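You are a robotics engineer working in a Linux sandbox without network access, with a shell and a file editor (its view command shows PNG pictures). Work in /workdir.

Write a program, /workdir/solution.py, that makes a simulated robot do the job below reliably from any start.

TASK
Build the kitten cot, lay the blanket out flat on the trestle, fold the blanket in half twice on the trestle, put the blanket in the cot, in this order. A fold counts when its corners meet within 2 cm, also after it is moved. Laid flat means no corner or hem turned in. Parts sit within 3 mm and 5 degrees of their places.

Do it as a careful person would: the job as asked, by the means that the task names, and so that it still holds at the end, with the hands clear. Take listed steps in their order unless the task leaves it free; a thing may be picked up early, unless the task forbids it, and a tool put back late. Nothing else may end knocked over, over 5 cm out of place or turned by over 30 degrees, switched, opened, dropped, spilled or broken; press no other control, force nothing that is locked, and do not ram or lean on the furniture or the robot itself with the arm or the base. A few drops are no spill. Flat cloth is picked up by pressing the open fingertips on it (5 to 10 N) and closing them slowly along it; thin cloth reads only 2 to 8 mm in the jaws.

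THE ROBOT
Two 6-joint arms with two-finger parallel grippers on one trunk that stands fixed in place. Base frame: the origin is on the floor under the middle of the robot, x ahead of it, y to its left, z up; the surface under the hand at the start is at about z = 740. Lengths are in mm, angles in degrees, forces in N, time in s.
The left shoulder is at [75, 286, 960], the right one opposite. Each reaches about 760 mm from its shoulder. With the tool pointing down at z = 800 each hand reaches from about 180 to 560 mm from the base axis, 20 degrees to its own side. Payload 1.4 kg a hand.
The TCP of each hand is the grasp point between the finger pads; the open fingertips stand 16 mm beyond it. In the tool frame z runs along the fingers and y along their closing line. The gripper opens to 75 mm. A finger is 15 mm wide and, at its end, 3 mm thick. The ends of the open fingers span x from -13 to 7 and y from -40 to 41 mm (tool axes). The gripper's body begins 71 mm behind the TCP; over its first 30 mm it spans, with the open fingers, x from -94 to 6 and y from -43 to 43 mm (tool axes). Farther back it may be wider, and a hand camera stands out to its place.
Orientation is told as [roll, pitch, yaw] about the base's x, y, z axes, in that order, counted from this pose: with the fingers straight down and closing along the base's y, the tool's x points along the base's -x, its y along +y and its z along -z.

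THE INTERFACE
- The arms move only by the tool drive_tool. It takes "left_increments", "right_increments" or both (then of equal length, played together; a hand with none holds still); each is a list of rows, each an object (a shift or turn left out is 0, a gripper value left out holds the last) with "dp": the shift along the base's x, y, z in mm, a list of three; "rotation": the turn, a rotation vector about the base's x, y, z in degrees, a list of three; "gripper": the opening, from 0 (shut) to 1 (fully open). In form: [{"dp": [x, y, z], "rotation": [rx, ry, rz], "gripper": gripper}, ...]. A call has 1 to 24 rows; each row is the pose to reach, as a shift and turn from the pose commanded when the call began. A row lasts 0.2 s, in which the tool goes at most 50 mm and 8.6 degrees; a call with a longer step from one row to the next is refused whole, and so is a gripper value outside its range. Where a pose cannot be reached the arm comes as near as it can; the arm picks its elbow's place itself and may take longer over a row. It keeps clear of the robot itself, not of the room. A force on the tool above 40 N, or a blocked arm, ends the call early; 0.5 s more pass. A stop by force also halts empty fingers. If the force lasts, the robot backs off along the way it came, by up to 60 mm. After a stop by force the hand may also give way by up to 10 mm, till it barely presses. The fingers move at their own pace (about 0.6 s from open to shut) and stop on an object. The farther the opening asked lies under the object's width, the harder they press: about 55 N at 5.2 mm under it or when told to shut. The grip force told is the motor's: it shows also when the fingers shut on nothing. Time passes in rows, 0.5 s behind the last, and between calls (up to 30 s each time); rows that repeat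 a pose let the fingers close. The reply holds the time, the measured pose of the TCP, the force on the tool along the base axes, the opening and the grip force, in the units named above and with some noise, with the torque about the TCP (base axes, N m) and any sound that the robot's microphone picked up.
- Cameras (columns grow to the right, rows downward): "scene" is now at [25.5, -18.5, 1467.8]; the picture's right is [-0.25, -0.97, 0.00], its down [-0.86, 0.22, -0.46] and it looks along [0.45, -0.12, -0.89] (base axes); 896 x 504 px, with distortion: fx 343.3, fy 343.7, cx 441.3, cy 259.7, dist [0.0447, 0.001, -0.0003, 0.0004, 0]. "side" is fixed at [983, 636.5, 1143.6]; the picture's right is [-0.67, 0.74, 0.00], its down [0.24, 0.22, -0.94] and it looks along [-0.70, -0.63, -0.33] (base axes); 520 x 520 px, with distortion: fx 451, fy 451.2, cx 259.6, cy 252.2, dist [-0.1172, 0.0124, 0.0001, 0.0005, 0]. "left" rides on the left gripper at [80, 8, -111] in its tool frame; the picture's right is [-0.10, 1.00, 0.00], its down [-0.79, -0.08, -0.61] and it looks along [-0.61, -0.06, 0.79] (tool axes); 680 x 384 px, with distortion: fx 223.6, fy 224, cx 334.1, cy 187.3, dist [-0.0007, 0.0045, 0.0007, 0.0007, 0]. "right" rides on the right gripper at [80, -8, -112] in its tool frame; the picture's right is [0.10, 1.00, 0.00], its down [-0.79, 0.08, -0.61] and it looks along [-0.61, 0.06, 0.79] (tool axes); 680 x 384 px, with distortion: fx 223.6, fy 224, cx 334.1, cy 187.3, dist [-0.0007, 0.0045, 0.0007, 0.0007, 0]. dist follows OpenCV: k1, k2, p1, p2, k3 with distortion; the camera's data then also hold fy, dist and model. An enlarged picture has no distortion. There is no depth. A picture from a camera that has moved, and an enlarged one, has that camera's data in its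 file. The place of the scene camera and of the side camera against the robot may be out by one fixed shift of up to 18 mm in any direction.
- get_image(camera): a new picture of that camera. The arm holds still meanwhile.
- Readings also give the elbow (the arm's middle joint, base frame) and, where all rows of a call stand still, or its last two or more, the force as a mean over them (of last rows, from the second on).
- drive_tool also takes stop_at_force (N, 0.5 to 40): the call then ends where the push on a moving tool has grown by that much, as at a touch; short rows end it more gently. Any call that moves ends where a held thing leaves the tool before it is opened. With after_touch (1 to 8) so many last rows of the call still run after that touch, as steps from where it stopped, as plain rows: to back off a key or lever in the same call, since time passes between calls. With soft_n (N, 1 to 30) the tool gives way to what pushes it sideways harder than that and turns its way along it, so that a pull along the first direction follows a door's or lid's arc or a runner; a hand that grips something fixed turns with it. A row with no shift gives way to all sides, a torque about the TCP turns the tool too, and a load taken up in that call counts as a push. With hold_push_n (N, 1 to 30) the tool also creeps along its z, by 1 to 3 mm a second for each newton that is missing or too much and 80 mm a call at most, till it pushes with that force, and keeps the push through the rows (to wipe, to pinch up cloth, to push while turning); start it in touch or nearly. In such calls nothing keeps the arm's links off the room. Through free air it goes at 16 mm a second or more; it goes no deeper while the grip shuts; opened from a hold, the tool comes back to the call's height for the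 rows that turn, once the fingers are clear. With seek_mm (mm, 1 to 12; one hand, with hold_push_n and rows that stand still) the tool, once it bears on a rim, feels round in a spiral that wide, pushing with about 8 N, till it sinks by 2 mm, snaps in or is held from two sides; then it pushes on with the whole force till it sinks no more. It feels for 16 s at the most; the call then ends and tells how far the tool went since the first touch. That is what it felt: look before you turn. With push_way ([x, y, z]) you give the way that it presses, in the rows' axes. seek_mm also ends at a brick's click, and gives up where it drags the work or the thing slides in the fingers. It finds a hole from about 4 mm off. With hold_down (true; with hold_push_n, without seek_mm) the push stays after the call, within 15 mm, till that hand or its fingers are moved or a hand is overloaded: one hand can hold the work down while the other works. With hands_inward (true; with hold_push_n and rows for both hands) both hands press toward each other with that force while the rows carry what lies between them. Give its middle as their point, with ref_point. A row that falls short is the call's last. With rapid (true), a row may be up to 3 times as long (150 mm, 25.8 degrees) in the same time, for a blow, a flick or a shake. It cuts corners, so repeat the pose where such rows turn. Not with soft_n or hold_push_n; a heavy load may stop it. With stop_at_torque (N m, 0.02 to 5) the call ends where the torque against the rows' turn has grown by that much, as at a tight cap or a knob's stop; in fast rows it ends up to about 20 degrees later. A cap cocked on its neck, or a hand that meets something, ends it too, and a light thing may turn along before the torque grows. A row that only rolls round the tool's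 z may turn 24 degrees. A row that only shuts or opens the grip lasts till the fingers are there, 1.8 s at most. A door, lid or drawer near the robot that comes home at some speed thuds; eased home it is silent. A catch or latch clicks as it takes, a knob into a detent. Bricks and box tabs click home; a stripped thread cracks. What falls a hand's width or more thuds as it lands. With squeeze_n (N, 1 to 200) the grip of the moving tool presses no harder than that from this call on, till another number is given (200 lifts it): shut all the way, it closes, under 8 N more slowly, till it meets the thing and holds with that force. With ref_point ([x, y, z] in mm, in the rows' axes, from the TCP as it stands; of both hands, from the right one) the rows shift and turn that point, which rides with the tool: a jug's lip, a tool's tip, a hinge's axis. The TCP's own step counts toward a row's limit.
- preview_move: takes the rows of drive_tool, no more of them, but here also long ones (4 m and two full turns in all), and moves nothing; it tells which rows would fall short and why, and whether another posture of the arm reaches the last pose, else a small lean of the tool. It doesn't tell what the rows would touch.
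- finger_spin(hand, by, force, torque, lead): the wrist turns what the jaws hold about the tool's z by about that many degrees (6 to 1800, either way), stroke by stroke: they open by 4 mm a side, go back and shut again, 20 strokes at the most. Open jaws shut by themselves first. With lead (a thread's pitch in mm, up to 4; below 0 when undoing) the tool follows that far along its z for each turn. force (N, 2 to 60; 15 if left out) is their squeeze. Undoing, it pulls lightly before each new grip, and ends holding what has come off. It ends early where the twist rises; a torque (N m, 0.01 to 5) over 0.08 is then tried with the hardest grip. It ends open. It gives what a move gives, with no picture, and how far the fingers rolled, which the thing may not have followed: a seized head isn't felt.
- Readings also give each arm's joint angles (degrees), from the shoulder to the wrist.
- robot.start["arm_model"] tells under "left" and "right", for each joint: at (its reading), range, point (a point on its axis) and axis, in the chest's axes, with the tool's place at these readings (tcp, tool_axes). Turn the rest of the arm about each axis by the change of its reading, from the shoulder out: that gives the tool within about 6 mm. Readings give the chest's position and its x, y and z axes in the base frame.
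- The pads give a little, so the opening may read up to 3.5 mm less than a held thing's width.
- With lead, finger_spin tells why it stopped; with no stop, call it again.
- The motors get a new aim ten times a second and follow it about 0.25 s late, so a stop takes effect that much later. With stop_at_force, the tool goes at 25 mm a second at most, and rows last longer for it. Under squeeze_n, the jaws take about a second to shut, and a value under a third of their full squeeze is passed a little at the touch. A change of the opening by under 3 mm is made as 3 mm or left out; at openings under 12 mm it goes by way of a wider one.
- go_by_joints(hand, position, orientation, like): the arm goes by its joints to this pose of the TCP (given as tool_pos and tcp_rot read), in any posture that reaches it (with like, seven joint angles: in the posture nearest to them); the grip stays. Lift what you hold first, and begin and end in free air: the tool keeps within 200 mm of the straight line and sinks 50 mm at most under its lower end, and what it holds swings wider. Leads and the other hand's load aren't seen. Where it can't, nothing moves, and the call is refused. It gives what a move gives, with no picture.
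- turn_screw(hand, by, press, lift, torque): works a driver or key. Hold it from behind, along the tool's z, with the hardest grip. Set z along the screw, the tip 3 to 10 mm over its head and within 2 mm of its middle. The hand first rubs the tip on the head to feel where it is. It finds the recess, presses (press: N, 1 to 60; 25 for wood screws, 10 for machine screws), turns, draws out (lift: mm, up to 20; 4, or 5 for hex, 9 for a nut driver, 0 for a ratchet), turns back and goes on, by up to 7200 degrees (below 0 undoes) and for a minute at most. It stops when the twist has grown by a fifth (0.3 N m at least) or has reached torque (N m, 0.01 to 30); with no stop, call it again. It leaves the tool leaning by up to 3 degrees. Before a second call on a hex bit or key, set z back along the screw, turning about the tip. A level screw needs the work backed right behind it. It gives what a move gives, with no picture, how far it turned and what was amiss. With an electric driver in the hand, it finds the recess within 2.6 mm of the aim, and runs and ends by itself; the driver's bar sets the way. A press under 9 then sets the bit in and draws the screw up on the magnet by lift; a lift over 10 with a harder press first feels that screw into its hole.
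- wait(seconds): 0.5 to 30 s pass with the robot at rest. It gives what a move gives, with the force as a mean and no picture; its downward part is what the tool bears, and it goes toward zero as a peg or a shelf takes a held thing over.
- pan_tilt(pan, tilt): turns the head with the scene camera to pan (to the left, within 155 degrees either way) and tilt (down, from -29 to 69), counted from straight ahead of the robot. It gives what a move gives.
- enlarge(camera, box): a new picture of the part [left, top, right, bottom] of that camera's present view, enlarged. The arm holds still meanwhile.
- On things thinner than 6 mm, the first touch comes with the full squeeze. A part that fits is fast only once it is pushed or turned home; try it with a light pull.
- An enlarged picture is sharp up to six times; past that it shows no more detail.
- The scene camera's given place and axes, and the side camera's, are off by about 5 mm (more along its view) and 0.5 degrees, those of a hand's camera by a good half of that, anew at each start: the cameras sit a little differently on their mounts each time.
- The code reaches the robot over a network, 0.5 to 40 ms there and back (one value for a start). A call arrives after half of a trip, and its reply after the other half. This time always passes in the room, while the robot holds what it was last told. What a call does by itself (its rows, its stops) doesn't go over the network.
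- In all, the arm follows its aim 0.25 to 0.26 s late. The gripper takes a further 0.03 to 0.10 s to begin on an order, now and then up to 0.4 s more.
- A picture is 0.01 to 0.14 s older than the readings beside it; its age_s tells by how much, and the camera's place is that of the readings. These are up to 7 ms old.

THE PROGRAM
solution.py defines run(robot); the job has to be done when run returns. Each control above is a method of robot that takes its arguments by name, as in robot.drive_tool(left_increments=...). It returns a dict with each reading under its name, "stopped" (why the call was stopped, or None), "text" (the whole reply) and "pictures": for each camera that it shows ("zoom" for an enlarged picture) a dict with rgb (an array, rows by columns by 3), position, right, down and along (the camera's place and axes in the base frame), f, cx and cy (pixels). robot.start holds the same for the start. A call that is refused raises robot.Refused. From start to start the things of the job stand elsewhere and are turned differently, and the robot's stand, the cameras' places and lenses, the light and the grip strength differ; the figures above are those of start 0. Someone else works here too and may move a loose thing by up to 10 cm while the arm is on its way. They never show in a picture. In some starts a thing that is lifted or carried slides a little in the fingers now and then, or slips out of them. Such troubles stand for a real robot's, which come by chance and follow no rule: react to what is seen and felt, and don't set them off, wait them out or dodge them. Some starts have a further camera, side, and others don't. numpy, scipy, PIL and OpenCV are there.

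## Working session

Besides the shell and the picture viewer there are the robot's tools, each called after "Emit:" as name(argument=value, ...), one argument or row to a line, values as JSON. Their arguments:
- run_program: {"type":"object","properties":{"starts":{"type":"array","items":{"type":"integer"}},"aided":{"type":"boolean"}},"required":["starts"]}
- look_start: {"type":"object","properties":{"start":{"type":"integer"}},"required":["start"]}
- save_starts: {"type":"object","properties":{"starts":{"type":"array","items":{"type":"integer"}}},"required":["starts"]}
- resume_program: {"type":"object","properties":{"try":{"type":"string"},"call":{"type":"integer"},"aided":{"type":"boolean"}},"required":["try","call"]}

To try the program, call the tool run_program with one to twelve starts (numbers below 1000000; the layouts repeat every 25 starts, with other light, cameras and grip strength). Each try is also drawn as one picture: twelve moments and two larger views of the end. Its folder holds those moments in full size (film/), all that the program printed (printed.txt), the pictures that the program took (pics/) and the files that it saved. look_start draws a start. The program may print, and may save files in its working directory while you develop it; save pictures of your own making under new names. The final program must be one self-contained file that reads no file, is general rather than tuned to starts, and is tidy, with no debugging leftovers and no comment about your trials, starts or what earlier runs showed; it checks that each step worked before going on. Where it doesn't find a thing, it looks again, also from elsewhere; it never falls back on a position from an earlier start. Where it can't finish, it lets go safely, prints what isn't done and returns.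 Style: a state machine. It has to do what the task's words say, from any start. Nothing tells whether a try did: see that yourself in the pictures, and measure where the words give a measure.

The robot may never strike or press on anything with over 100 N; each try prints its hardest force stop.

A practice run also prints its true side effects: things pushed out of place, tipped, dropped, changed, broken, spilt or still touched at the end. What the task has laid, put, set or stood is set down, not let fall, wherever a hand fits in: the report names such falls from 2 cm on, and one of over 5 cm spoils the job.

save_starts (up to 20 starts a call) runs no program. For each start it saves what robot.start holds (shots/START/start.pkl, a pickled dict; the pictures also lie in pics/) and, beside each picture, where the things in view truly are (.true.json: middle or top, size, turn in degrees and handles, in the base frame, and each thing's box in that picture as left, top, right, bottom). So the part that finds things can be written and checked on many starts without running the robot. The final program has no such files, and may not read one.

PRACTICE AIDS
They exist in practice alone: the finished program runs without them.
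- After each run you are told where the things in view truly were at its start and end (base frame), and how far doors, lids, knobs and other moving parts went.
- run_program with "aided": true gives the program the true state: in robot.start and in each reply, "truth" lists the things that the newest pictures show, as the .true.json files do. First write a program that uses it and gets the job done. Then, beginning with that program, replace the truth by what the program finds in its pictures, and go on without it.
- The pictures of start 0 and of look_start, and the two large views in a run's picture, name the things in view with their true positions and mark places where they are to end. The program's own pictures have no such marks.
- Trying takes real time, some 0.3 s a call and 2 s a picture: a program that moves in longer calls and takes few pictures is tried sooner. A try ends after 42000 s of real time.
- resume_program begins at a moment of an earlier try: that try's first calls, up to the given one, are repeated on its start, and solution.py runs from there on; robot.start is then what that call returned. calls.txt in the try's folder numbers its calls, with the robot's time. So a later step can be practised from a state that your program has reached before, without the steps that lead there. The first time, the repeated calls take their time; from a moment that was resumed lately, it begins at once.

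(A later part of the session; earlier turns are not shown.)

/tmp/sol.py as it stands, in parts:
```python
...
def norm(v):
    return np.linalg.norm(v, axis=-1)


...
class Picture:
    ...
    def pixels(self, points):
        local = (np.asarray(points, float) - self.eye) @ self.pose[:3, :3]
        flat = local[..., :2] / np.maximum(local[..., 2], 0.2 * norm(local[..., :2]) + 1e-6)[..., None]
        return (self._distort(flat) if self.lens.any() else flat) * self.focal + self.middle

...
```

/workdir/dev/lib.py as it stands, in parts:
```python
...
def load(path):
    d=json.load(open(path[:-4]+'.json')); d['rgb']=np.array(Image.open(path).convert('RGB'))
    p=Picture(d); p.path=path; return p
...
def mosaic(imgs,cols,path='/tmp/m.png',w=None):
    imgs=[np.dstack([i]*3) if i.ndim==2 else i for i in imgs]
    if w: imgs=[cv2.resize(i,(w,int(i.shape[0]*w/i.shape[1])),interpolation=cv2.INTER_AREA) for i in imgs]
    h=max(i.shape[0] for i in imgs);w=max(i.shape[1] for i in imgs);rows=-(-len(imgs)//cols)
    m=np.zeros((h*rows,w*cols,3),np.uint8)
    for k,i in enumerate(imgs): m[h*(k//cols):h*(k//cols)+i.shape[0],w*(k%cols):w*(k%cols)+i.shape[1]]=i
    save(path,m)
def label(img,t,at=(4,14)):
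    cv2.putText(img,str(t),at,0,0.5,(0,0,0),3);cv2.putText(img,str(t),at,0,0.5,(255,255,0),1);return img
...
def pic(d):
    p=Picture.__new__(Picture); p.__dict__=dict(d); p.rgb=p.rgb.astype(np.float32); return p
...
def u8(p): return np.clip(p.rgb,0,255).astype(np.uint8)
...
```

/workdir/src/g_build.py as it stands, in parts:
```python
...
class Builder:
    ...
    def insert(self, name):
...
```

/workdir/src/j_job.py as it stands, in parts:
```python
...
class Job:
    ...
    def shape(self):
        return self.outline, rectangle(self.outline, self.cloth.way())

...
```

```bash
cd /workdir && cat dev/lib.py | head -330; cat dev/pics.py; ls runs/125_start10 | head -80
```

```text
import glob,json,os,sys,pickle,time
for _f in sorted(glob.glob('/workdir/src/*.py')):
    exec(compile(open(_f).read(),_f,'exec'))
from PIL import Image
np.set_printoptions(precision=1,suppress=True,linewidth=170)
def load(path):
    d=json.load(open(path[:-4]+'.json')); d['rgb']=np.array(Image.open(path).convert('RGB'))
    p=Picture(d); p.path=path; return p
def save(path,img): Image.fromarray(np.asarray(img).astype(np.uint8)).save(path)
def mosaic(imgs,cols,path='/tmp/m.png',w=None):
    imgs=[np.dstack([i]*3) if i.ndim==2 else i for i in imgs]
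    if w: imgs=[cv2.resize(i,(w,int(i.shape[0]*w/i.shape[1])),interpolation=cv2.INTER_AREA) for i in imgs]
    h=max(i.shape[0] for i in imgs);w=max(i.shape[1] for i in imgs);rows=-(-len(imgs)//cols)
    m=np.zeros((h*rows,w*cols,3),np.uint8)
    for k,i in enumerate(imgs): m[h*(k//cols):h*(k//cols)+i.shape[0],w*(k%cols):w*(k%cols)+i.shape[1]]=i
    save(path,m)
def label(img,t,at=(4,14)):
    cv2.putText(img,str(t),at,0,0.5,(0,0,0),3);cv2.putText(img,str(t),at,0,0.5,(255,255,0),1);return img
def truth(s):
    d={}
    for s2 in (s%25,s%25+25):
        for f in glob.glob(f'/workdir/shots/{s2}/pics/*.true.json'):
            for o in json.load(open(f))['things']: d[o['name']]=o
    return d
import re
def start_no(): return int(re.search(r'start(\d+)',os.getcwd()).group(1))
def log(*a):
    with open('log.txt','a') as f: f.write(' '.join(map(str,a))+'\n')
class Spy:
    """dev wrapper: logs every call and keeps truth"""
    def __init__(s,robot):
        s._r=robot; s.start=robot.start; s.Refused=robot.Refused; s.T={o['name']:o for o in robot.start.get('truth',[])}; s.n=0; s.t0=time.time()
        s.f=open('calls.pkl','wb'); SPY[0]=s; s.t=0; pickle.dump(robot.start,open('start.pkl','wb')); open('src.txt','w').write(''.join(open(f).read() for f in sorted(glob.glob('/workdir/src/*.py'))))
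    def __getattr__(s,name):
        def call(**k):
            r=getattr(s._r,name)(**k); s.n+=1; s.t=r.get('t',s.t)
            s.T.update({o['name']:o for o in r.get('truth',[])})
            pickle.dump((s.n,name,k,{a:b for a,b in r.items() if a!='pictures'},time.time()-s.t0),s.f); s.f.flush()
            extra=[l for l in r['text'].split('\n') if not re.match(r'(t:|left_|right_|chest|head pan|taken|\S+ joints allow|[\d.]+ times|stops so far)',l)]
            if extra or r['stopped']: log('   #',s.n,name,r.get('t'),extra)
            return r
        return call
def box(c,size,yaw=0):
    return np.array([np.array(c)+turn(EZ,yaw)@(np.array(s)*size/2) for s in itertools.product((-1,1),repeat=3)])
def calls(d):
    out=[];f=open(d+'/calls.pkl','rb')
    try:
        while True: out.append(pickle.load(f))
    except Exception: return out
def pic(d):
    p=Picture.__new__(Picture); p.__dict__=dict(d); p.rgb=p.rgb.astype(np.float32); return p
def draw(p,parts,pose,img=None,col=(255,255,0),covers=()):
    img=u8(p) if img is None else img
    for u in outline(p,parts,pose,covers)[1]: cv2.circle(img,tuple((u*16).astype(int)),12,col,-1,cv2.LINE_AA,4)
    return img

def u8(p): return np.clip(p.rgb,0,255).astype(np.uint8)
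SPY=[None]; _k=[0]
def fmt(x):
    if isinstance(x,(float,np.floating)): return f'{x:.2f}'
    return str(x)
def trace(*a,show=None,img=None,outline=None,hands=(),board=None,pose=None,keep=None,quiet=False,grips=None,stage=None,job=None,peek=None,tuck=None,flap=None,marked=None,keep_at=None,state=None):
    s=SPY[0]
    if quiet: return
    if s is None: print(*map(fmt,a)); return
    tag=''
    if keep is not None and KEEP[0]:
        pk=lambda p: {**p.__dict__,'rgb':u8(p)}
        pickle.dump(([pk(p) for p in keep[0]],*keep[1:],dict(s.T)),open(f'k{s.n:03d}.pkl','wb'))
    if board and s.T:
        if pose is None: s.get_image(camera='scene')
        if board in s.T:
            o=s.T[board]; c=s.T['kitten cot'] if 'kitten cot' in s.T else s.T['cot']; C=frame(turn(EZ,c['yaw']),at_height(c.get('centre',c.get('top')),740)); mid=(0,0,o['size'][2]/2)
            t=apply(inverse(C),o['centre'])
            if pose is None: a+=('TRUE',t-apply(SEATS[board],mid),wrap(o['yaw']-c['yaw']),o['tilt'])
            else: a+=('ERR',apply(pose,mid)-t,wrap(heading(pose[:3,0])-o['yaw']+c['yaw']))
    if outline is not None:
        img=show_outline(outline,s.T); pickle.dump((s.n,outline.points,s.T.get('blanket')),open(f'o{s.n:03d}.pkl','wb'))
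    if stage:
        c,f=stage; p=c.rig.close_up(np.array([e+turn(EZ,f.way)@v for e in f.ends.values() for v in block((50,-f.length/2-50),(-40,40),[0])]),0); C=np.array(s.T['blanket']['own_corners'],float)-c.off; A=turn(EZ,f.way); tips={h:tip(c.rig.pose(h)) for h in HANDS}
        pickle.dump(({**p.__dict__,'rgb':u8(p)},C,f,tips,{h:c.rig.joints(h) for h in HANDS}),open(f's{s.n:03d}.pkl','wb')); i=lambda v:np.round(v).astype(int).tolist()
        for h in HANDS:
            near=C[np.abs((C-f.ends[h])@A[:,1])<90]; near=near[np.argsort(near[:,2])]
            a+=(h[0],'tip',i((tips[h]-f.ends[h])@A),'off',i((tips[h]-tip(c.rig.goal[h]))@A),'z',c.rig.goal[h][:3,2]@A,'C',i((near-f.ends[h])@A))
        img=cv2.resize(u8(p),(p.size[0]*400//p.size[1],400),interpolation=cv2.INTER_AREA)
    if job:
        j,st=job; c=j.cloth; tag={'FOLD_ONCE':'FLAT','FOLD_TWICE':'1','DRAW_COT_NEAR':'2','CHECK_BED':'COT','WITHDRAW':'COT'}.get(st.name)
        if tag and not j.setbacks[st]:
            try: fold_state(c,c.look(apply(j.scene.cot,COT_RIM)) if tag=='COT' else j.outline,tag)
            except Exception as e: why(e)
        tag=''; checkpoint(j.rig,j,st)
        if st.name in VARY: vary(VARY[st.name])
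        if st.name in HALT or s.t>CAP[0]+200 and st.name!='CHECK_BED' or s.t>CAP[0] and st.name in('SPREAD','PASS_BOARD','FETCH_BOARD'): raise SystemError('halt')
    if peek and PEEK:
        c,nips=peek; rig=c.rig
        while rig.queue: rig._send({})
        h=PEEK[0]; n=nips[h]; PEEK[1].append(np.concatenate([cv2.resize(u8(rig.close_up(n.point+block((-45,55),(-65,65),[15]),0)),(360,280),interpolation=cv2.INTER_AREA),cv2.resize(np.asarray(s.enlarge(camera=h,box=[250,130,430,270])['pictures']['zoom']['rgb']).astype(np.uint8),(360,280))])); C=np.array(s.T['blanket']['own_corners'],float)[c.ids][[1,0,3,2]]; A=turn(EZ,n.closing)
        a=(a[0],rig.gap(h),'tips',((apply(rig.pose(h),TIP+np.outer((-.5,.5),EY)*rig.gap(h))-n.point)@A).round().astype(int).tolist(),'C',((C-n.point)@A).astype(int).tolist())
    if flap:
        f,h,o,hold=flap; A=turn(EZ,f.way); L=(o.points-hold)@A; sd=f.sides[h]; bare=sample(colour_masks(o.picture)['green'].astype(np.float32),o.picture.pixels(o.points+6*o.outward))>.5; ok=bare&(o.outward@A[:,1]*sd>.8)
        a+=('tip',((hold-f.starts[h])@A).round().astype(int).tolist(),'hem',[int(np.median(L[m,1])*sd) if m.any() else None for r in (50,90,130) for m in [ok&(abs(L[:,0]-r)<15)]])
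    if tuck:
        c=tuck; at=(tip(c.rig.pose('left'))+tip(c.rig.pose('right')))/2; at=at_height(at,(at[2]+760)/2); img=cv2.resize(u8(c.rig.close_up(at+block((-190,190),(-190,190),[0]),0)),(460,400),interpolation=cv2.INTER_AREA)
        if 'side' in s.start['pictures'] and VERBOSE[0]: img=np.concatenate([img,side_view(at,230,200,(460,400))])
        C=np.array(s.T['blanket']['own_corners'],float)[c.ids][[1,0,3,2]]; a+=((C-at_height(C[0],740)).astype(int).tolist(),'max',int(max(norm((p-q)[:2]) for p in C for q in C)),'span',c.span(),norm(tip(c.rig.goal['left'])-tip(c.rig.goal['right'])),[c.rig.gap(h) for h in HANDS])
    if marked:
        p,pts=marked; im=u8(p); [cv2.circle(im,tuple(u.astype(int)),1,(255,255,0),-1) for u in p.pixels(pts)]; im=cv2.resize(im,(im.shape[1]*400//im.shape[0],400),interpolation=cv2.INTER_AREA); img=im if img is None else np.concatenate([img,im],1)
    if grips:
        rig,nips=grips; ims=[cv2.resize(np.asarray(s.enlarge(camera=h,box=[250,130,430,270])['pictures']['zoom']['rgb']).astype(np.uint8),(360,280)) for h in nips]; img=np.concatenate(ims,1)
        if 'blanket' in s.T:
            C=np.array(s.T['blanket']['own_corners'])
            for h,n in nips.items():
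                d=C-tip(rig.pose(h)); d=d[np.argsort(norm(d))]; d=d[norm(d)<max(norm(d[0])+1,70)]; a+=('CORNER',(d@turn(EZ,n.closing+180*(n.back<0))).astype(int).tolist())
    if hands and VERBOSE[0]:
        ims=[np.asarray(s.get_image(camera=h)['pictures'][h]['rgb']).astype(np.uint8) for h in hands if h in s.start['pictures']]
        ims=[cv2.resize(i[120:384,190:490],(575,506),interpolation=cv2.INTER_CUBIC) if i.shape[0]==384 else cv2.resize(i,(506,506)) if i.shape[0]==520 else cv2.resize(i[:,150:750],(600,506)) for i in ims]
        img=np.concatenate(ims,1)
    if (outline is not None or hands) and 'blanket' in s.T: a=a+('TRUE',np.array(s.T['blanket']['own_corners']).astype(int).tolist(),s.T['blanket'].get('lies_open'))
    if state:
        c=state[0]; c.rig.close_up(apply(c.scene.cot,COT_RIM),0); C=np.array(s.T['blanket']['own_corners'],float)[c.ids][[1,0,3,2]]; v=c.scene.cot[:3,1]*np.sign(c.scene.cot[0,1]); A=np.array([np.cross(v,EZ),v,EZ]).T
        log('FOLD'+state[1],*((C[1:]-at_height(C[0],740))@A).round().astype(int).tolist(),'max',int(max(norm((p-q)[:2]) for p in C for q in C)))
    if keep_at: checkpoint(keep_at[0].rig,*keep_at)
    if show is not None or img is not None:
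        _k[0]+=1; tag=f'd{_k[0]:03d}_{a[0]}.jpg'.replace(' ','_'); Image.fromarray(draw(*show) if img is None else img).save(tag,quality=88)
    log(f'[{s.n} t={s.t} r={time.time()-s.t0:.0f}]',*map(fmt,a),tag)
def show_outline(o,T=None,marks=()):
    p=o.picture; im=u8(p)
    for u in p.pixels(o.points[::2]): cv2.circle(im,tuple((u*16).astype(int)),10,(255,255,0),-1,cv2.LINE_AA,4)
    for t in o.tips():
        u=p.pixels(t.point); cv2.circle(im,tuple(u.astype(int)),5,(0,255,255),1); label(im,f'{t.score:.2f}',tuple(p.pixels(t.point-22*toward(t.inward)).astype(int)-(14,-4)))
    if T is not None and 'blanket' in T:
        for i,c in enumerate(T['blanket']['own_corners']):
            u=p.pixels(c).astype(int); cv2.drawMarker(im,tuple(u),(255,255,255),cv2.MARKER_CROSS,12,1); cv2.putText(im,str(i),tuple(u+(5,-5)),0,0.7,(255,255,255),2)
    for m in marks: cv2.drawMarker(im,tuple(p.pixels(m).astype(int)),(0,0,255),cv2.MARKER_TILTED_CROSS,10,2)
    return im

VERBOSE=[True]; KEEP=[False]
import traceback
def guard(f):
    def run(robot):
        globals()["print"]=log
        try: f(Spy(robot))
        except Exception as e:
            tb=traceback.extract_tb(e.__traceback__); log('EXC',repr(e)[:300],[(t.name,t.lineno) for t in tb[1:]])
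    return run
class Ideal:
    """offline robot: goes exactly where told"""
    class Refused(Exception): pass
    def __init__(s,pan=-4):
        s.P={h:rest_pose(h,2) for h in HANDS}; s.G={h:75. for h in HANDS}; s.t=0; s.rows=[]
        a=turn(EZ,pan)@turn(EY,55)
        s.start=s.r(); s.start['pictures']={'scene':dict(rgb=np.zeros((504,896,3)),position=[27,-3,1468],right=-a[:,1],down=-a[:,2],along=a[:,0],f=343,cx=448,cy=252)}
        for h in HANDS:
            R=s.P[h][:3,:3]; sd=SIDE[h]; s.start['pictures'][h]=dict(rgb=np.zeros((384,680,3)),position=apply(s.P[h],(80,8*sd,-111)),right=R@[-.1*sd,1,0],down=R@[-.79,-.08*sd,-.61],along=R@[-.61,-.06*sd,.79],f=224,cx=340,cy=192)
    def r(s):
        d={'stopped':None,'t':s.t,'text':''}
        for h in HANDS:
            d[h+'_tool_pos']=s.P[h][:3,3].copy(); d[h+'_tcp_rot']=Rotation.from_matrix(s.P[h][:3,:3]@DOWN).as_euler('xyz',True); d[h+'_finger_gap']=max(s.G[h],8); d[h+'_contact_force']=[0,0,0]
        return d
    def drive_tool(s,**k):
        for h in HANDS:
            if h+'_increments' in k:
                rows=k[h+'_increments']; P=s.P[h]; n=len(rows)
                for row in rows:
                    s.P[h]=frame(turn(row.get('rotation',[0,0,0]))@P[:3,:3],P[:3,3]+row['dp']); s.G[h]=row.get('gripper',s.G[h]/75)*75; s.rows.append((h,s.P[h]))
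        s.t+=0.2*n+0.5
        return s.r()
def offline(s):
    L=pickle.load(open('/workdir/dev/layouts.pkl','rb'))[s]
    g=Rig(Ideal(heading(L['table'][:3,0])-4)); sc=Scene(g)
    sc.table,sc.table_size,sc.cot,sc.rack,sc.leaflet=L['table'],np.array([740.,1380]),L['cot'],L['rack'],L['leaflet']
    sc.boards={n:sc.rack@RACK_SLOT[n] for n in BOARDS}; sc.expect_blanket(truth(s)['blanket']['corners'])
    return g,sc
def sub(f,a,b):
    f='/workdir/src/'+[x for x in os.listdir('/workdir/src') if x.startswith(f)][0]; s=open(f).read(); assert s.count(a)==1,(f,s.count(a),a); open(f,'w').write(s.replace(a,b))
def prepared(robot):
    """dev: survey, cached per start number"""
    g=Rig(robot); sc=Scene(g); f=f'/workdir/dev/cache/{start_no()}.pkl'
    if os.path.exists(f):
        d=pickle.load(open(f,'rb')); sc.__dict__.update(d['scene']); g.gains,g.correction=d['gains'],d['correction']
        for h in HANDS: g.calibration[h]=Calibration(h,d['cal'][h]); g.goal[h]=g.pose(h)
        sc.body=Boxes((shift(np.mean(list(d['cal'].values()),0)[:3]),p) for p in BODY)
        g.reading=robot.pan_tilt(pan=d['pan'],tilt=55); sc.rest(which=2); g.look()
    else:
        sc.survey(); pan=[c[2]['pan'] for c in calls('.') if c[1]=='pan_tilt'][-1]
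        pickle.dump(dict(scene={k:v for k,v in sc.__dict__.items() if k!='rig'},gains=g.gains,correction=g.correction,cal={h:g.calibration[h].values for h in HANDS},pan=pan),open(f,'wb'))
    return g,sc
def cut(f,a,b,new):
    f='/workdir/src/'+[x for x in os.listdir('/workdir/src') if x.startswith(f)][0]; s=open(f).read(); i=s.index(a); j=s.index(b,i) if b else len(s); open(f,'w').write(s[:i]+new+s[j:])

class Replay:
    """feeds a recorded try back to the program"""
    class Refused(Exception): pass
    def __init__(s,d,start):
        s.C=calls(d); s.files=sorted(f for f in glob.glob(d+'/pics/*.png') if not os.path.basename(f).startswith('000')); s.n=0; s.T={}
        s.files.sort(key=lambda f:int(os.path.basename(f).split('_')[0]))
        f=d+'/start.pkl'
        s.start=pickle.load(open(f if os.path.exists(f) else f'/workdir/shots/{start}/start.pkl','rb'))
    def __getattr__(s,name):
        def call(**k):
            if s.n>=len(s.C): raise EOFError
            c=s.C[s.n]; s.n+=1; assert c[1]==name,(s.n,c[1],name)
            r=dict(c[3]); s.T.update({o['name']:o for o in r.get('truth',[])})
            if name in ('enlarge','get_image'):
                f=s.files.pop(0); d=json.load(open(f[:-4]+'.json')); d['rgb']=np.array(Image.open(f).convert('RGB'))
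                r['pictures']={'zoom' if name=='enlarge' else k['camera']:d}
            return r
        return call
def checkpoint(g,*objs):
    r=g.robot; g.robot=None; rd=g.reading; g.reading={a:b for a,b in rd.items() if a!='pictures'}
    pickle.dump((g,)+objs,open(f'cp{r.n}.pkl','wb')); g.robot=r; log('checkpoint',r.n)
def restore(robot,path):
    o=pickle.load(open(path,'rb')); o[0].robot=robot; robot.start['pictures']={'scene':0,'left':0,'right':0,**pickle.load(open(os.path.dirname(path)+'/start.pkl','rb'))['pictures']}; return o

def why(e): log('TROUBLE',str(e)[:150],[(t.name,t.lineno) for t in traceback.extract_tb(e.__traceback__)[1:]])

VARY={}; _rng=np.random.default_rng()
def vary(VARY):
    d={}
    for k,v in VARY.items(): x=v[_rng.integers(len(v))]; d.update(zip(k.split(','),x) if ',' in k else {k:x})
    for k,x in d.items(): (Q if k in Q else P)[k]=x
    log('FOLDV',d)
def film(c,hand='right'):
    t=tip(c.rig.pose(hand)); m=(t+at_height(SPY[0].T['blanket']['centre'] if t[2]>1100 and t[1]>-250 else c.scene.cot[:3,3],770))/2
    p=c.rig.close_up(m+block((-190,190),(-190,190),[0]),0); return cv2.resize(u8(p),(p.size[0]*270//p.size[1],270),interpolation=cv2.INTER_AREA)

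HALT=[]; PEEK=[]; CAP=[1e9]
def side_view(at,w=170,h=80,size=(640,300)):
    s=SPY[0]; p=Picture(pickle.load(open(f'/workdir/shots/{start_no()}/start.pkl','rb'))['pictures']['side']); u=p.pixels(at); k=np.array([w,h])*p.focal[0]/norm(p.eye-at)
    return cv2.resize(np.asarray(s.enlarge(camera='side',box=[int(v) for v in np.clip(np.r_[u-k,u+k],0,520)])['pictures']['zoom']['rgb']).astype(np.uint8),size,interpolation=cv2.INTER_AREA)
def sheet(ims,cols=3):
    ims=ims+[ims[0]*0]*(-len(ims)%cols); trace('scoop',img=np.concatenate([np.concatenate(ims[i:i+cols],1) for i in range(0,len(ims),cols)],0))
def pop():
    L=open('/workdir/dev/queue.txt').read().strip().split('\n'); open('/workdir/dev/queue.txt','w').write('\n'.join(L[1:])); log('BEGIN',time.ctime(),L[0]); return L[0]
def fold_state(c,o,tag):
    """offsets from the bottom corner: along the long side outward, across outward, height"""
    C=np.array(SPY[0].T['blanket']['own_corners'],float); way=c.way() if tag!='COT' else heading(c.scene.cot[:3,1]*np.sign(c.scene.cot[0,1])); R=rectangle(o,way); sides=norm(np.roll(R,-1,0)-R).astype(int)
    u=unit(R[1]+R[0]-R[2]-R[3]); A=np.array([u,np.cross(EZ,u),EZ]).T; rel=lambda i,j:((C[c.ids[i]]-at_height(C[c.ids[j]],740))@A).round().astype(int).tolist()
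    if tag=='FLAT': c.ids=[int(np.argmin(norm(C-r))) for r in R]; D=(C[c.ids]-R)[:,:2]; c.off=np.r_[np.median(D,0),0]; log('FOLD0',sides,norm(D-np.median(D,0)).astype(int),C[c.ids,2].astype(int)-740,SPY[0].T['blanket']['lies_open']); return R
    if tag=='1': log('FOLD1',sides,'A',rel(3,2),'B',rel(0,1))
    else: log('FOLD'+tag,sides,rel(0,1),rel(3,1),rel(2,1),'max',int(max(norm((a-b)[:2]) for a in C for b in C)))
    ps=[c.rig.close_up(R[k]+block((-75,45),(-60,60),[10])+(0,15*s,0),0) for k,s in ((1,1),(2,-1))[:1+(tag=='1')]] if tag!='COT' else [c.rig.close_up(C.mean(0)+block((-60,60),(-60,60),[0]),0)]
    pickle.dump((tag,[{**p.__dict__,'rgb':u8(p)} for p in [o.picture]+ps],R,C[c.ids]),open(f'z{SPY[0].n:03d}.pkl','wb')); trace('zoom',img=np.concatenate([cv2.resize(u8(p),(500,500),interpolation=cv2.INTER_AREA) for p in ps],1))
    return R
def whole(robot,first='FETCH_BOARD'):
    g,sc=prepared(robot); j=Job(robot); j.rig,j.scene,j.homes=g,sc,dict(cot=sc.cot,rack=sc.rack,leaflet=sc.leaflet); j.builder,j.cloth=Builder(g,sc),Cloth(g,sc); j.spreader,j.folder=Spreader(j.cloth),Folder(j.cloth)
    if first=='MAKE_ROOM': no_build()
    j.run(State[first]); return j
def again(robot,run,call):
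    g,j,st=restore(robot,f'/workdir/runs/{run}_start{start_no()}/cp{call}.pkl'); j.begun[st]-=1; return j,st
class _Old(pickle.Unpickler):
    def find_class(s,m,n): return (lambda v:next(x for x in State if x.task==v[0])) if n=='State' else super().find_class(m,n)
def again(robot,run,call):
    d=f'/workdir/runs/{run}_start{start_no()}'; g,j,st=_Old(open(f'{d}/cp{call}.pkl','rb')).load(); g.robot=robot; robot.t=g.reading['t']; robot.n=call; open('start.pkl','wb').write(open(d+'/start.pkl','rb').read())
    robot.start['pictures']={'scene':0,'left':0,'right':0,**pickle.load(open(d+'/start.pkl','rb'))['pictures']}
    j.begun={**dict.fromkeys(State,0),**j.begun}; j.setbacks={**dict.fromkeys(State,0),**j.setbacks}; j.begun[st]-=1
    if not isinstance(j.setbacks,dict): j.setbacks=dict.fromkeys(State,0); j.due=st; j.spreader.shortfall=15.
    return j,st
def try_tuck(robot,run,call,see=True,whole=False,**k):
    j,st=again(robot,run,call); [(Q if a in Q and not a.startswith('P') else P).update({a.lstrip('P'):b}) for a,b in k.items()]; c=j.cloth
    if see: PEEK[:]=['right',[]]
    if not whole:
        def stop(*a,**k): raise SystemError('halt')
        c.carry=stop
    try: j.tuck_in(); j.scene.rest(which=2); fold_state(c,c.look(),'COT')
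    finally:
        if see: sheet(PEEK[1],5)

def no_build():
    global RIBS,RIB_GRASPS
    RIBS,RIB_GRASPS=12.,RACK_SLOT['footboard']@shift(0,0,50)@frame(turn(EX,12))@plate_grasps([0],[0],range(-50,51,10))@shift(-TIP)
    def f(sc): sc.boards={n:sc.rack@RACK_SLOT[n] for n in BOARDS}
    Scene.find_empty_rack=f
def shots(d):
    """call number -> (picture file, last arm reading, truth)"""
    files=sorted((f for f in glob.glob(d+'/pics/*.png') if not os.path.basename(f).startswith('000')),key=lambda f:int(os.path.basename(f).split('_')[0])); out={}; rd=None; T={}
    for c in calls(d):
        T={**T,**{o['name']:o for o in c[3].get('truth',[])}}
        if 'left_tool_pos' in c[3]: rd=c[3]
        if c[1] in('enlarge','get_image'): out[c[0]]=(files.pop(0),rd,T,c[2]['camera'])
    return out
def job_at(d,call):
    n=max(k for k in (int(re.search(r'cp(\d+)',f)[1]) for f in glob.glob(d+'/cp*.pkl')) if k<=call); return _Old(open(f'{d}/cp{n}.pkl','rb')).load()[1]
class Still:
    """hands out recorded pictures"""
    def __init__(s,S,zoom=None,scene=None): s.S,s.z,s.s=S,zoom,scene
    def _p(s,n):
        f=s.S[n][0]; d=json.load(open(f[:-4]+'.json')); d['rgb']=np.array(Image.open(f).convert('RGB')); return d
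    def enlarge(s,**k): return {'pictures':{'zoom':s._p(s.z)}}
    def get_image(s,**k): return {'pictures':{'scene':s._p(s.s)}}

def setq(k): [(P if a in P else Q).update({a:b}) for a,b in k.items()]
def mid(robot,run,call):
    d=f'/workdir/runs/{run}_start{start_no()}'; g,*o=_Old(open(f'{d}/cp{call}.pkl','rb')).load(); g.robot=robot; robot.t=g.reading['t']; robot.n=call; open('start.pkl','wb').write(open(d+'/start.pkl','rb').read())
    robot.start['pictures']={'scene':0,'left':0,'right':0,**pickle.load(open(d+'/start.pkl','rb'))['pictures']}; return o
def try_lay(robot,run,call,**k):
    f,tr=mid(robot,run,call); setq(k); f.lay_in(tr); c=f.cloth; fold_state(c,c.look(apply(f.scene.cot,COT_RIM)),'COT')
def try_all(robot,run,call,**k):
    j,st=again(robot,run,call); setq(k); c=j.cloth; j.tuck_in(); fold_state(c,c.look(apply(j.scene.cot,COT_RIM)),'COT')
def try_leave(robot,run,call,**k):
    f,fo=mid(robot,run,call); setq(k); f.leave(fo); c=f.cloth; fold_state(c,c.look(),str(fo.layers))
def stroke(f,tr,hand,pts,closing=0,opening=60,pace=.3,sway=0,nod=0):
    """pts: (run from the held edge, outward from the middle, up from the floor)"""
    c,rig=f.cloth,f.rig; bed=tr.bed(f.scene.cot); side=tr.sides[hand]; way=heading(bed[:3,0]); o=np.ravel(opening)
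    pts=[(*pts[0][:2],90)]+list(pts)+[(*pts[-1][:2],90)]
    path=c.plan({hand:[Station(apply(bed,(a,side*b,u)),way+closing*side,nod*side,(1,.5,2),pinching(nod*side),max(o),1,give=0,sway=sway*side) for a,b,u in pts]})[0][hand]
    rig.travel({hand:path[0]},f.scene.boxes('blanket'),{hand:o[0]}); rig.move({hand:path[1]},bias={hand:rig.sag([hand])[hand]+rig.lean(hand,-Q.get("push",4)*EZ)},pace=.5); log('at',apply(inverse(bed),tip(rig.pose(hand))))
    rig.move({hand:path[2:-1]},{hand:o},pace=pace,rows=5); log('to',apply(inverse(bed),tip(rig.pose(hand)))); rig.move({hand:path[-1]},pace=.5)
def try_pat(robot,run,call,strokes,**k):
    f,tr=mid(robot,run,call); setq(k); f.lay_in(tr); c=f.cloth
    for s in strokes: stroke(f,tr,*s); fold_state(c,c.look(apply(f.scene.cot,COT_RIM)),'COT')
exec(compile(open('/workdir/dev/t2.py').read(),'t2','exec'))

Scene.body=Boxes((np.eye(4),p) for p in BODY)
# usage: pics.py run starts kinds cols width [first last]
import sys; sys.path.insert(0,'/workdir/dev')
from lib import *
run,starts,kinds,cols,w=sys.argv[1:6]; fs=[]
for s in starts.split(','):
    f=sorted(x for k in kinds.split(',') for x in glob.glob(f'/workdir/runs/{run}_start{s}/d*_{k}.jpg'))
    fs+=f[slice(*[int(x) if x!='-' else None for x in sys.argv[6:8]])] if len(sys.argv)>6 else f
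w=int(w); ims=[]
for f in fs:
    i=np.array(Image.open(f)); k=min(w/i.shape[1],w*.5625/i.shape[0]); ims.append(label(cv2.resize(i,None,fx=k,fy=k,interpolation=cv2.INTER_AREA),f.split('start')[1][:-4]))
mosaic(ims,int(cols))
calls.pkl
calls.txt
cp112.pkl
cp114.pkl
cp117.pkl
cp121.pkl
cp124.pkl
cp144.pkl
cp145.pkl
cp165.pkl
cp172.pkl
cp174.pkl
cp176.pkl
cp18.pkl
cp19.pkl
cp197.pkl
cp200.pkl
cp255.pkl
cp257.pkl
cp274.pkl
cp276.pkl
cp292.pkl
cp294.pkl
cp3.pkl
cp310.pkl
cp312.pkl
cp328.pkl
cp330.pkl
cp346.pkl
cp348.pkl
cp352.pkl
cp371.pkl
cp373.pkl
cp376.pkl
cp395.pkl
cp396.pkl
cp417.pkl
cp424.pkl
cp426.pkl
cp428.pkl
cp448.pkl
cp68.pkl
cp70.pkl
cp87.pkl
cp89.pkl
cp93.pkl
d001_blanket.jpg
d002_pinched.jpg
d003_blanket.jpg
d004_pinched.jpg
d005_blanket.jpg
d006_pinched.jpg
d007_blanket.jpg
d008_blanket.jpg
d009_pinched.jpg
d010_blanket.jpg
d011_blanket.jpg
d012_stage.jpg
d013_blanket.jpg
d014_zoom.jpg
d015_pinched.jpg
d016_blanket.jpg
d017_blanket.jpg
d018_stage.jpg
d019_blanket.jpg
d020_zoom.jpg
d021_blanket.jpg
d022_zoom.jpg
d023_blanket.jpg
d024_pinched.jpg
d025_taken.jpg
d026_pinched.jpg
d027_peeled.jpg
d028_over.jpg
d029_laid.jpg
d030_blanket.jpg
d031_zoom.jpg
d032_blanket.jpg
d033_blanket.jpg
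d034_blanket.jpg
```

```bash
cd /workdir && cat > dev/zz.py <<'E'
# zz.py TAG runs... : zoom pictures with true corners
import sys; sys.path.insert(0,'/workdir/dev')
from lib import *
def items(tag,runs):
    for r in runs:
        for f in sorted(glob.glob(f'/workdir/runs/{r}_start*/z*.pkl')):
            t,ps,R,C=pickle.load(open(f,'rb'))
            if t==tag: yield f,[pic(p) for p in ps],R,C
if __name__=='__main__':
    ims=[]
    for f,ps,R,C in items(sys.argv[1],sys.argv[2].split(',')):
        p=ps[1]; im=u8(p); k=400/im.shape[0]; im=cv2.resize(im,None,fx=k,fy=k,interpolation=cv2.INTER_AREA)[:,:400]
        for i,c in enumerate(C): cv2.circle(im,tuple((p.pixels(c)*k).astype(int)),2,[(0,255,255),(0,0,255),(255,255,255),(255,255,0)][i],-1)
        ims.append(label(im.copy(),f.split('runs/')[1][:-4]+' %d'%max(norm((a-b)[:2]) for a in C for b in C)))
    a=int(sys.argv[3]); mosaic(ims[a:a+15],5); print(len(ims))
E
rm -f /tmp/m.png; python3 dev/zz.py COT 125 0
```

```text
17
```

View /tmp/m.png

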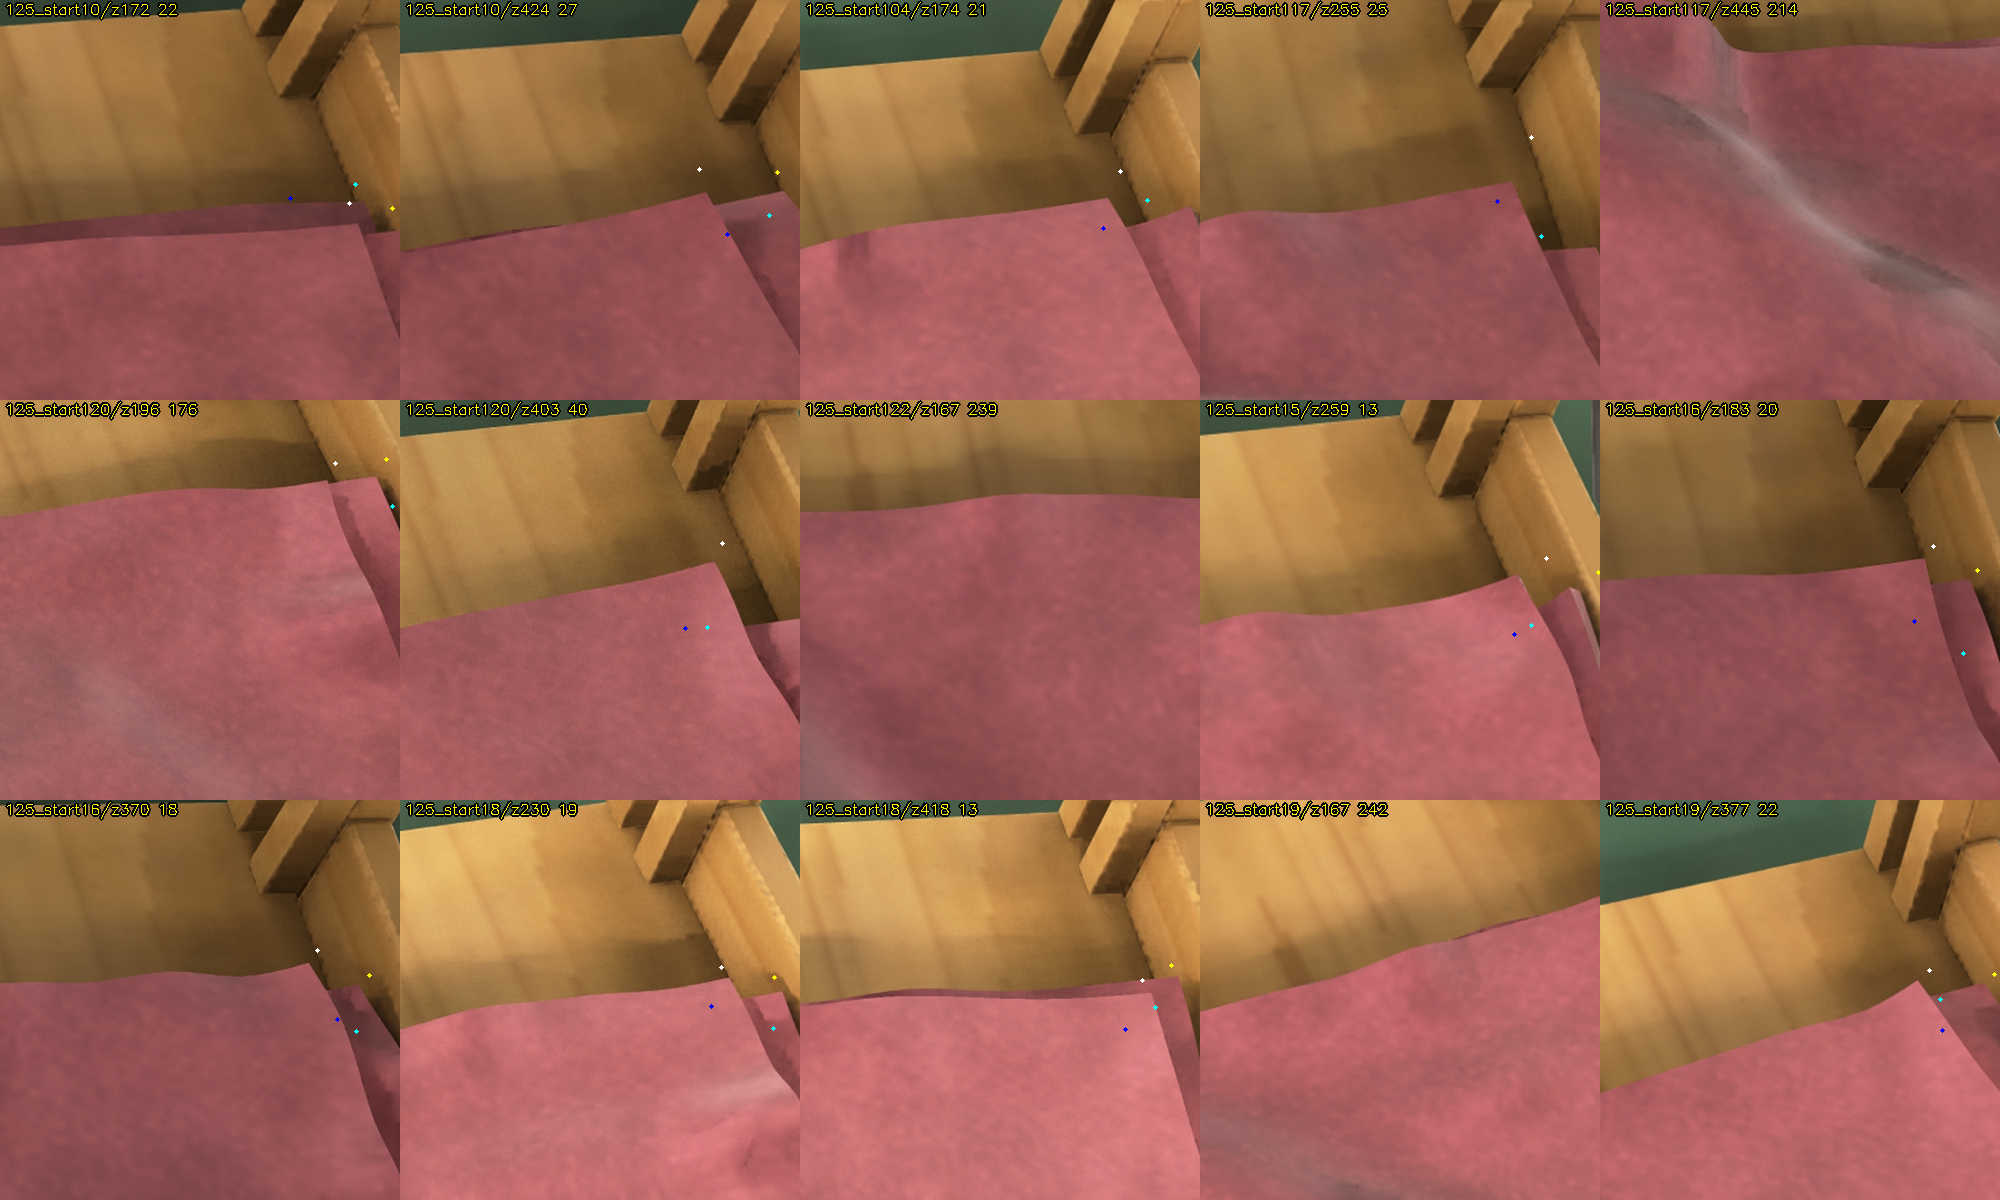

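```bash
cd /workdir && cat > dev/budget.py <<'E'
import sys,glob,re,ast,numpy as np
np.set_printoptions(precision=1,suppress=True,linewidth=170)
for run in sys.argv[1:]:
    rows=[]
    for f in sorted(glob.glob(f'/workdir/runs/{run}_start*/log.txt')):
        V={};A=None
        for l in open(f):
            if l.startswith('FOLDV'): V.update(ast.literal_eval(l[6:].strip()))
            g=[ast.literal_eval(x) for x in re.findall(r'\[-?\d+, -?\d+, -?\d+\]',l)]
            if l.startswith('FOLD1'): A,B=g; s1=l.split(']')[0][6:]
            if l.startswith('FOLD2') and A:
                d=np.subtract(g[1],g[2])
                if abs(d).max()<50:
                    rows.append((A[0],B[0],d[0],A[0]+d[0],B[0]+d[0]))
                    if len(sys.argv)<4: print(f.split('/')[3],s1,'A',A,'B',B,l.split(']')[0][6:],g,'d',d,'sum',A[0]+d[0],{k:v for k,v in V.items() if k not in('swing','left','rslant')})
                A=None
    if rows: print(run,len(rows),'A B d A+d B+d',np.mean(rows,0),np.std(rows,0))
E
python3 dev/budget.py $(ls runs | cut -c1-3 | sort -u | awk '$1>=70'); python3 dev/budget.py 123 125; diff <(grep -A75 '^class Fold:' runs/123_start10/src.txt) <(grep -A75 '^class Fold:' runs/125_start10/src.txt); grep -h '^[PQ] = ' runs/121_start10/src.txt runs/123_start10/src.txt runs/098_start10/src.txt
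```

```text
074 5 A B d A+d B+d [18.2  8.6 20.8 39.  29.4] [ 3.2  2.4 15.1 15.8 12.9]
075 2 A B d A+d B+d [13.5  7.5 15.5 29.  23. ] [1.5 0.5 1.5 3.  2. ]
076 5 A B d A+d B+d [15.   9.  15.2 30.2 24.2] [ 6.1  6.2  8.6 12.9 14.1]
083 11 A B d A+d B+d [18.3  6.7 16.1 34.4 22.8] [4.7 5.3 7.4 6.2 6.1]
098 14 A B d A+d B+d [20.1  9.9  8.6 28.6 18.4] [3.6 3.8 7.  7.1 6.3]
121 11 A B d A+d B+d [10.1  1.7 18.7 28.8 20.5] [3.3 3.8 7.2 6.1 7.3]
123 12 A B d A+d B+d [17.7  9.2  8.2 25.8 17.4] [3.3 3.5 7.  7.4 8.3]
125 16 A B d A+d B+d [13.7  3.4 18.4 32.1 21.8] [5.1 3.7 5.9 5.4 5. ]
123_start1 [201 537 198 517 A [17, -6, 11] B [9, -6, 23] [213 271 211 256 [[8, -2, 16], [-5, 3, 37], [-26, -2, 44]] d [21  5 -7] sum 38 {}
123_start1 [196 524 193 520 A [18, 5, 9] B [7, -1, 8] [206 270 210 255 [[5, -3, 8], [1, 6, 20], [-3, -10, 22]] d [ 4 16 -2] sum 22 {}
123_start11 [194 528 199 522 A [13, -5, 10] B [13, 3, 7] [206 268 219 260 [[10, -1, 8], [-7, 2, 23], [-12, -1, 27]] d [ 5  3 -4] sum 18 {}
123_start12 [196 530 197 523 A [16, -3, 11] B [6, -6, 7] [210 270 214 260 [[5, -7, 7], [-16, 6, 17], [-16, -2, 23]] d [ 0  8 -6] sum 16 {}
123_start13 [198 524 199 520 A [15, -6, 9] B [8, 4, 12] [206 256 212 258 [[5, 5, 10], [0, 11, 18], [-2, 3, 24]] d [ 2  8 -6] sum 17 {}
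123_start13 [195 531 191 524 A [21, 0, 20] B [12, -10, 23] [197 274 206 257 [[10, -5, 15], [-9, 2, 22], [-11, -11, 23]] d [ 2 13 -1] sum 23 {}
123_start14 [194 531 198 522 A [17, -3, 18] B [12, -8, 13] [207 269 209 253 [[7, -9, 8], [4, 4, 12], [-15, -6, 22]] d [ 19  10 -10] sum 36 {}
123_start14 [201 522 192 519 A [20, -6, 25] B [15, -7, 16] [213 272 213 256 [[12, -3, 7], [7, 7, 14], [-8, -15, 22]] d [15 22 -8] sum 35 {}
123_start2 [203 533 200 518 A [16, -7, 9] B [7, 0, 7] [205 266 212 259 [[4, -1, 8], [-5, -3, 32], [-18, -7, 39]] d [13  4 -7] sum 29 {}
123_start2 [203 535 196 519 A [18, -4, 9] B [13, -2, 14] [204 273 214 255 [[12, -1, 13], [-7, 10, 24], [-9, -1, 28]] d [ 2 11 -4] sum 20 {}
123_start5 [196 523 198 518 A [15, -10, 18] B [4, -4, 11] [206 263 213 262 [[2, -4, 10], [-3, 0, 21], [-14, -3, 25]] d [11  3 -4] sum 26 {}
123_start9 [195 537 195 511 A [26, 1, 16] B [5, -3, 27] [211 262 211 249 [[9, 0, 20], [1, 6, 22], [-3, -14, 24]] d [ 4 20 -2] sum 30 {}
123 12 A B d A+d B+d [17.7  9.2  8.2 25.8 17.4] [3.3 3.5 7.  7.4 8.3]
125_start10 [198 532 193 515 A [21, 5, 8] B [10, 8, 7] [199 267 213 256 [[8, 7, 9], [5, 1, 18], [2, -10, 23]] d [ 3 11 -5] sum 24 {'deep': 37}
125_start10 [198 530 195 519 A [16, -2, 9] B [7, 3, 5] [210 274 213 257 [[8, 5, 6], [5, 18, 17], [-13, 7, 27]] d [ 18  11 -10] sum 34 {'deep': 43}
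125_start104 [207 519 198 522 A [5, -1, 10] B [-3, 10, 26] [212 271 216 255 [[0, 18, 11], [14, 14, 16], [-8, 15, 22]] d [22 -1 -6] sum 27 {'deep': 37}
125_start117 [195 519 198 523 A [9, -7, 9] B [1, -8, 17] [216 278 221 255 [[0, -7, 9], [15, 2, 18], [-5, 4, 31]] d [ 20  -2 -13] sum 29 {'deep': 43}
125_start120 [194 533 201 520 A [18, -5, 19] B [7, 4, 20] [207 264 213 260 [[4, 6, 10], [2, 24, 13], [-17, 12, 23]] d [ 19  12 -10] sum 37 {'deep': 43}
125_start120 [200 522 196 522 A [14, -3, 10] B [4, -1, 8] [226 289 218 257 [[4, -2, 8], [35, 3, 3], [5, 9, 22]] d [ 30  -6 -19] sum 44 {'deep': 37}
125_start122 [193 519 196 522 A [11, 0, 16] B [0, 8, 22] [213 265 217 259 [[2, 13, 12], [11, 14, 20], [-5, 17, 23]] d [16 -3 -3] sum 27 {'deep': 43}
125_start15 [203 523 199 524 A [7, -7, 9] B [1, 3, 8] [210 279 217 250 [[0, 3, 8], [13, 5, 12], [-10, -1, 30]] d [ 23   6 -18] sum 30 {'deep': 37}
125_start16 [197 530 195 520 A [11, -2, 11] B [7, -1, 8] [215 265 211 253 [[5, -1, 8], [6, 13, 13], [-9, 5, 31]] d [ 15   8 -18] sum 26 {'deep': 43}
125_start16 [199 523 190 522 A [20, -12, 27] B [4, -2, 9] [218 268 212 257 [[3, -1, 8], [10, 11, 15], [-12, 8, 27]] d [ 22   3 -12] sum 42 {'deep': 43}
125_start18 [192 531 195 523 A [18, -4, 17] B [7, 0, 8] [211 267 214 253 [[6, 5, 9], [4, 20, 15], [-7, 14, 20]] d [11  6 -5] sum 29 {'deep': 43}
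125_start18 [193 533 193 520 A [19, 7, 13] B [8, 6, 8] [200 261 211 257 [[6, 7, 8], [8, 15, 22], [-6, 6, 28]] d [14  9 -6] sum 33 {'deep': 43}
125_start19 [207 527 192 518 A [17, 9, 8] B [-2, 15, 24] [205 265 210 254 [[4, 17, 12], [5, 21, 21], [-11, 13, 22]] d [16  8 -1] sum 33 {'deep': 37}
125_start19 [194 525 192 530 A [17, 5, 8] B [2, 8, 8] [203 281 213 256 [[2, 8, 8], [18, 6, 20], [-1, 6, 21]] d [19  0 -1] sum 36 {'deep': 43}
125_start21 [193 524 202 520 A [9, -4, 15] B [1, 13, 10] [211 281 217 258 [[0, 13, 6], [25, 12, 4], [1, 12, 32]] d [ 24   0 -28] sum 33 {'deep': 43}
125_start21 [192 526 198 519 A [7, -5, 9] B [1, 2, 8] [212 265 212 256 [[0, 1, 9], [7, 7, 19], [-15, 3, 24]] d [22  4 -5] sum 29 {'deep': 37}
125 16 A B d A+d B+d [13.7  3.4 18.4 32.1 21.8] [5.1 3.7 5.9 5.4 5. ]
6c6
<     On its way up, the edge draws the rest of the blanket after it by a drag.
---
>     On its way up, the edge draws the rest of the blanket after it by a drag. Close to the robot's body it is pinched farther in.
9c9
<     def __init__(self, outline, corners, sides, layers, drag):
---
>     def __init__(self, outline, corners, sides, layers, drag, body):
15,17c15,20
<         self.flaps = dict.fromkeys(sides, 19 + 4 * layers)
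<         self.nips = {hand: corner_nip(self.starts[hand], self.way - 45 * side, Q["deep"] if loose else 38 + 6 * layers, step=P["step"] * loose).facing(self.way)
<                      for hand, side in sides.items() for loose in [layers > 1 and side > 0]}
---
>         self.flaps, self.nips = {}, {}
>         for hand, side in sides.items():
>             loose, deeper = layers > 1 and side > 0, max(58 - body.distance(self.starts[hand] + 120 * EZ), 0) * (layers == 1)
>             self.flaps[hand] = 19 + 4 * layers + deeper
>             self.nips[hand] = corner_nip(self.starts[hand] + deeper * toward(self.way), self.way - 45 * side,
>                                          Q["deep"] if loose else 38 + 6 * layers, step=P["step"] * loose).facing(self.way)
74,76d76
<             with contextlib.suppress(Unseen):
<                 slides[hand] = self.slide(hand, outline, self.drag)
<                 slides.setdefault(OTHER[hand], slides[hand])
P = dict(swing=120, touch=1.0, mu=0.2, follow=1.1, scoop=61, rise=15, step=7, floor=10, press=8, tension=12)
Q = dict(deep=37, lead={1: (-10, -11, 0), -1: (1, -14, 0)}, lead2={1: (1, 5, 0), -1: (-8, -7, 0)}, left="edge", linset=35, ldepth=55, ltilt=30, rslant=45, together=1, inset=18, splay=45, nod=30, narrow=0, short=26, drag=20, low=22, aside=3, gap=36, tilt=30, stroke=15)
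P = dict(chord=58, total=50, step=8, floor=10, press=8, wipe=0, tension=12)
Q = dict(lead={1: (-13, -16, 0), -1: (-3, -16, 0)}, lead2={1: (-4, -6, 0), -1: (-6, -9, 0)}, s1l=(15, 45), s1r=(15, 45), s2l=(15, 45), s2r=(15, 45), wall=122, tilt=10, inset=18, splay=45, nod=30, narrow=4, short=42, drag=10, low=24, aside=5)grep: runs/121_start10/src.txt: No such file or directory
```

```bash
cd /workdir && cat > /tmp/z1.py <<'E'
import sys; sys.path.insert(0,'/workdir/dev')
from zz import *
ims=[]
for f,ps,R,C in items('1',['125']):
    p=ps[2]; im=u8(p); k=330/im.shape[0]; im=cv2.resize(im,None,fx=k,fy=k,interpolation=cv2.INTER_AREA)[:,:330]
    ims.append(label(im.copy(),f.split('start')[1][:-4]+' %s %s'%((C[3]-C[2]).astype(int),p.size)))
mosaic(ims[:24],6)
E
rm -f /tmp/m.png; python3 /tmp/z1.py
```

```text
(no output)
```

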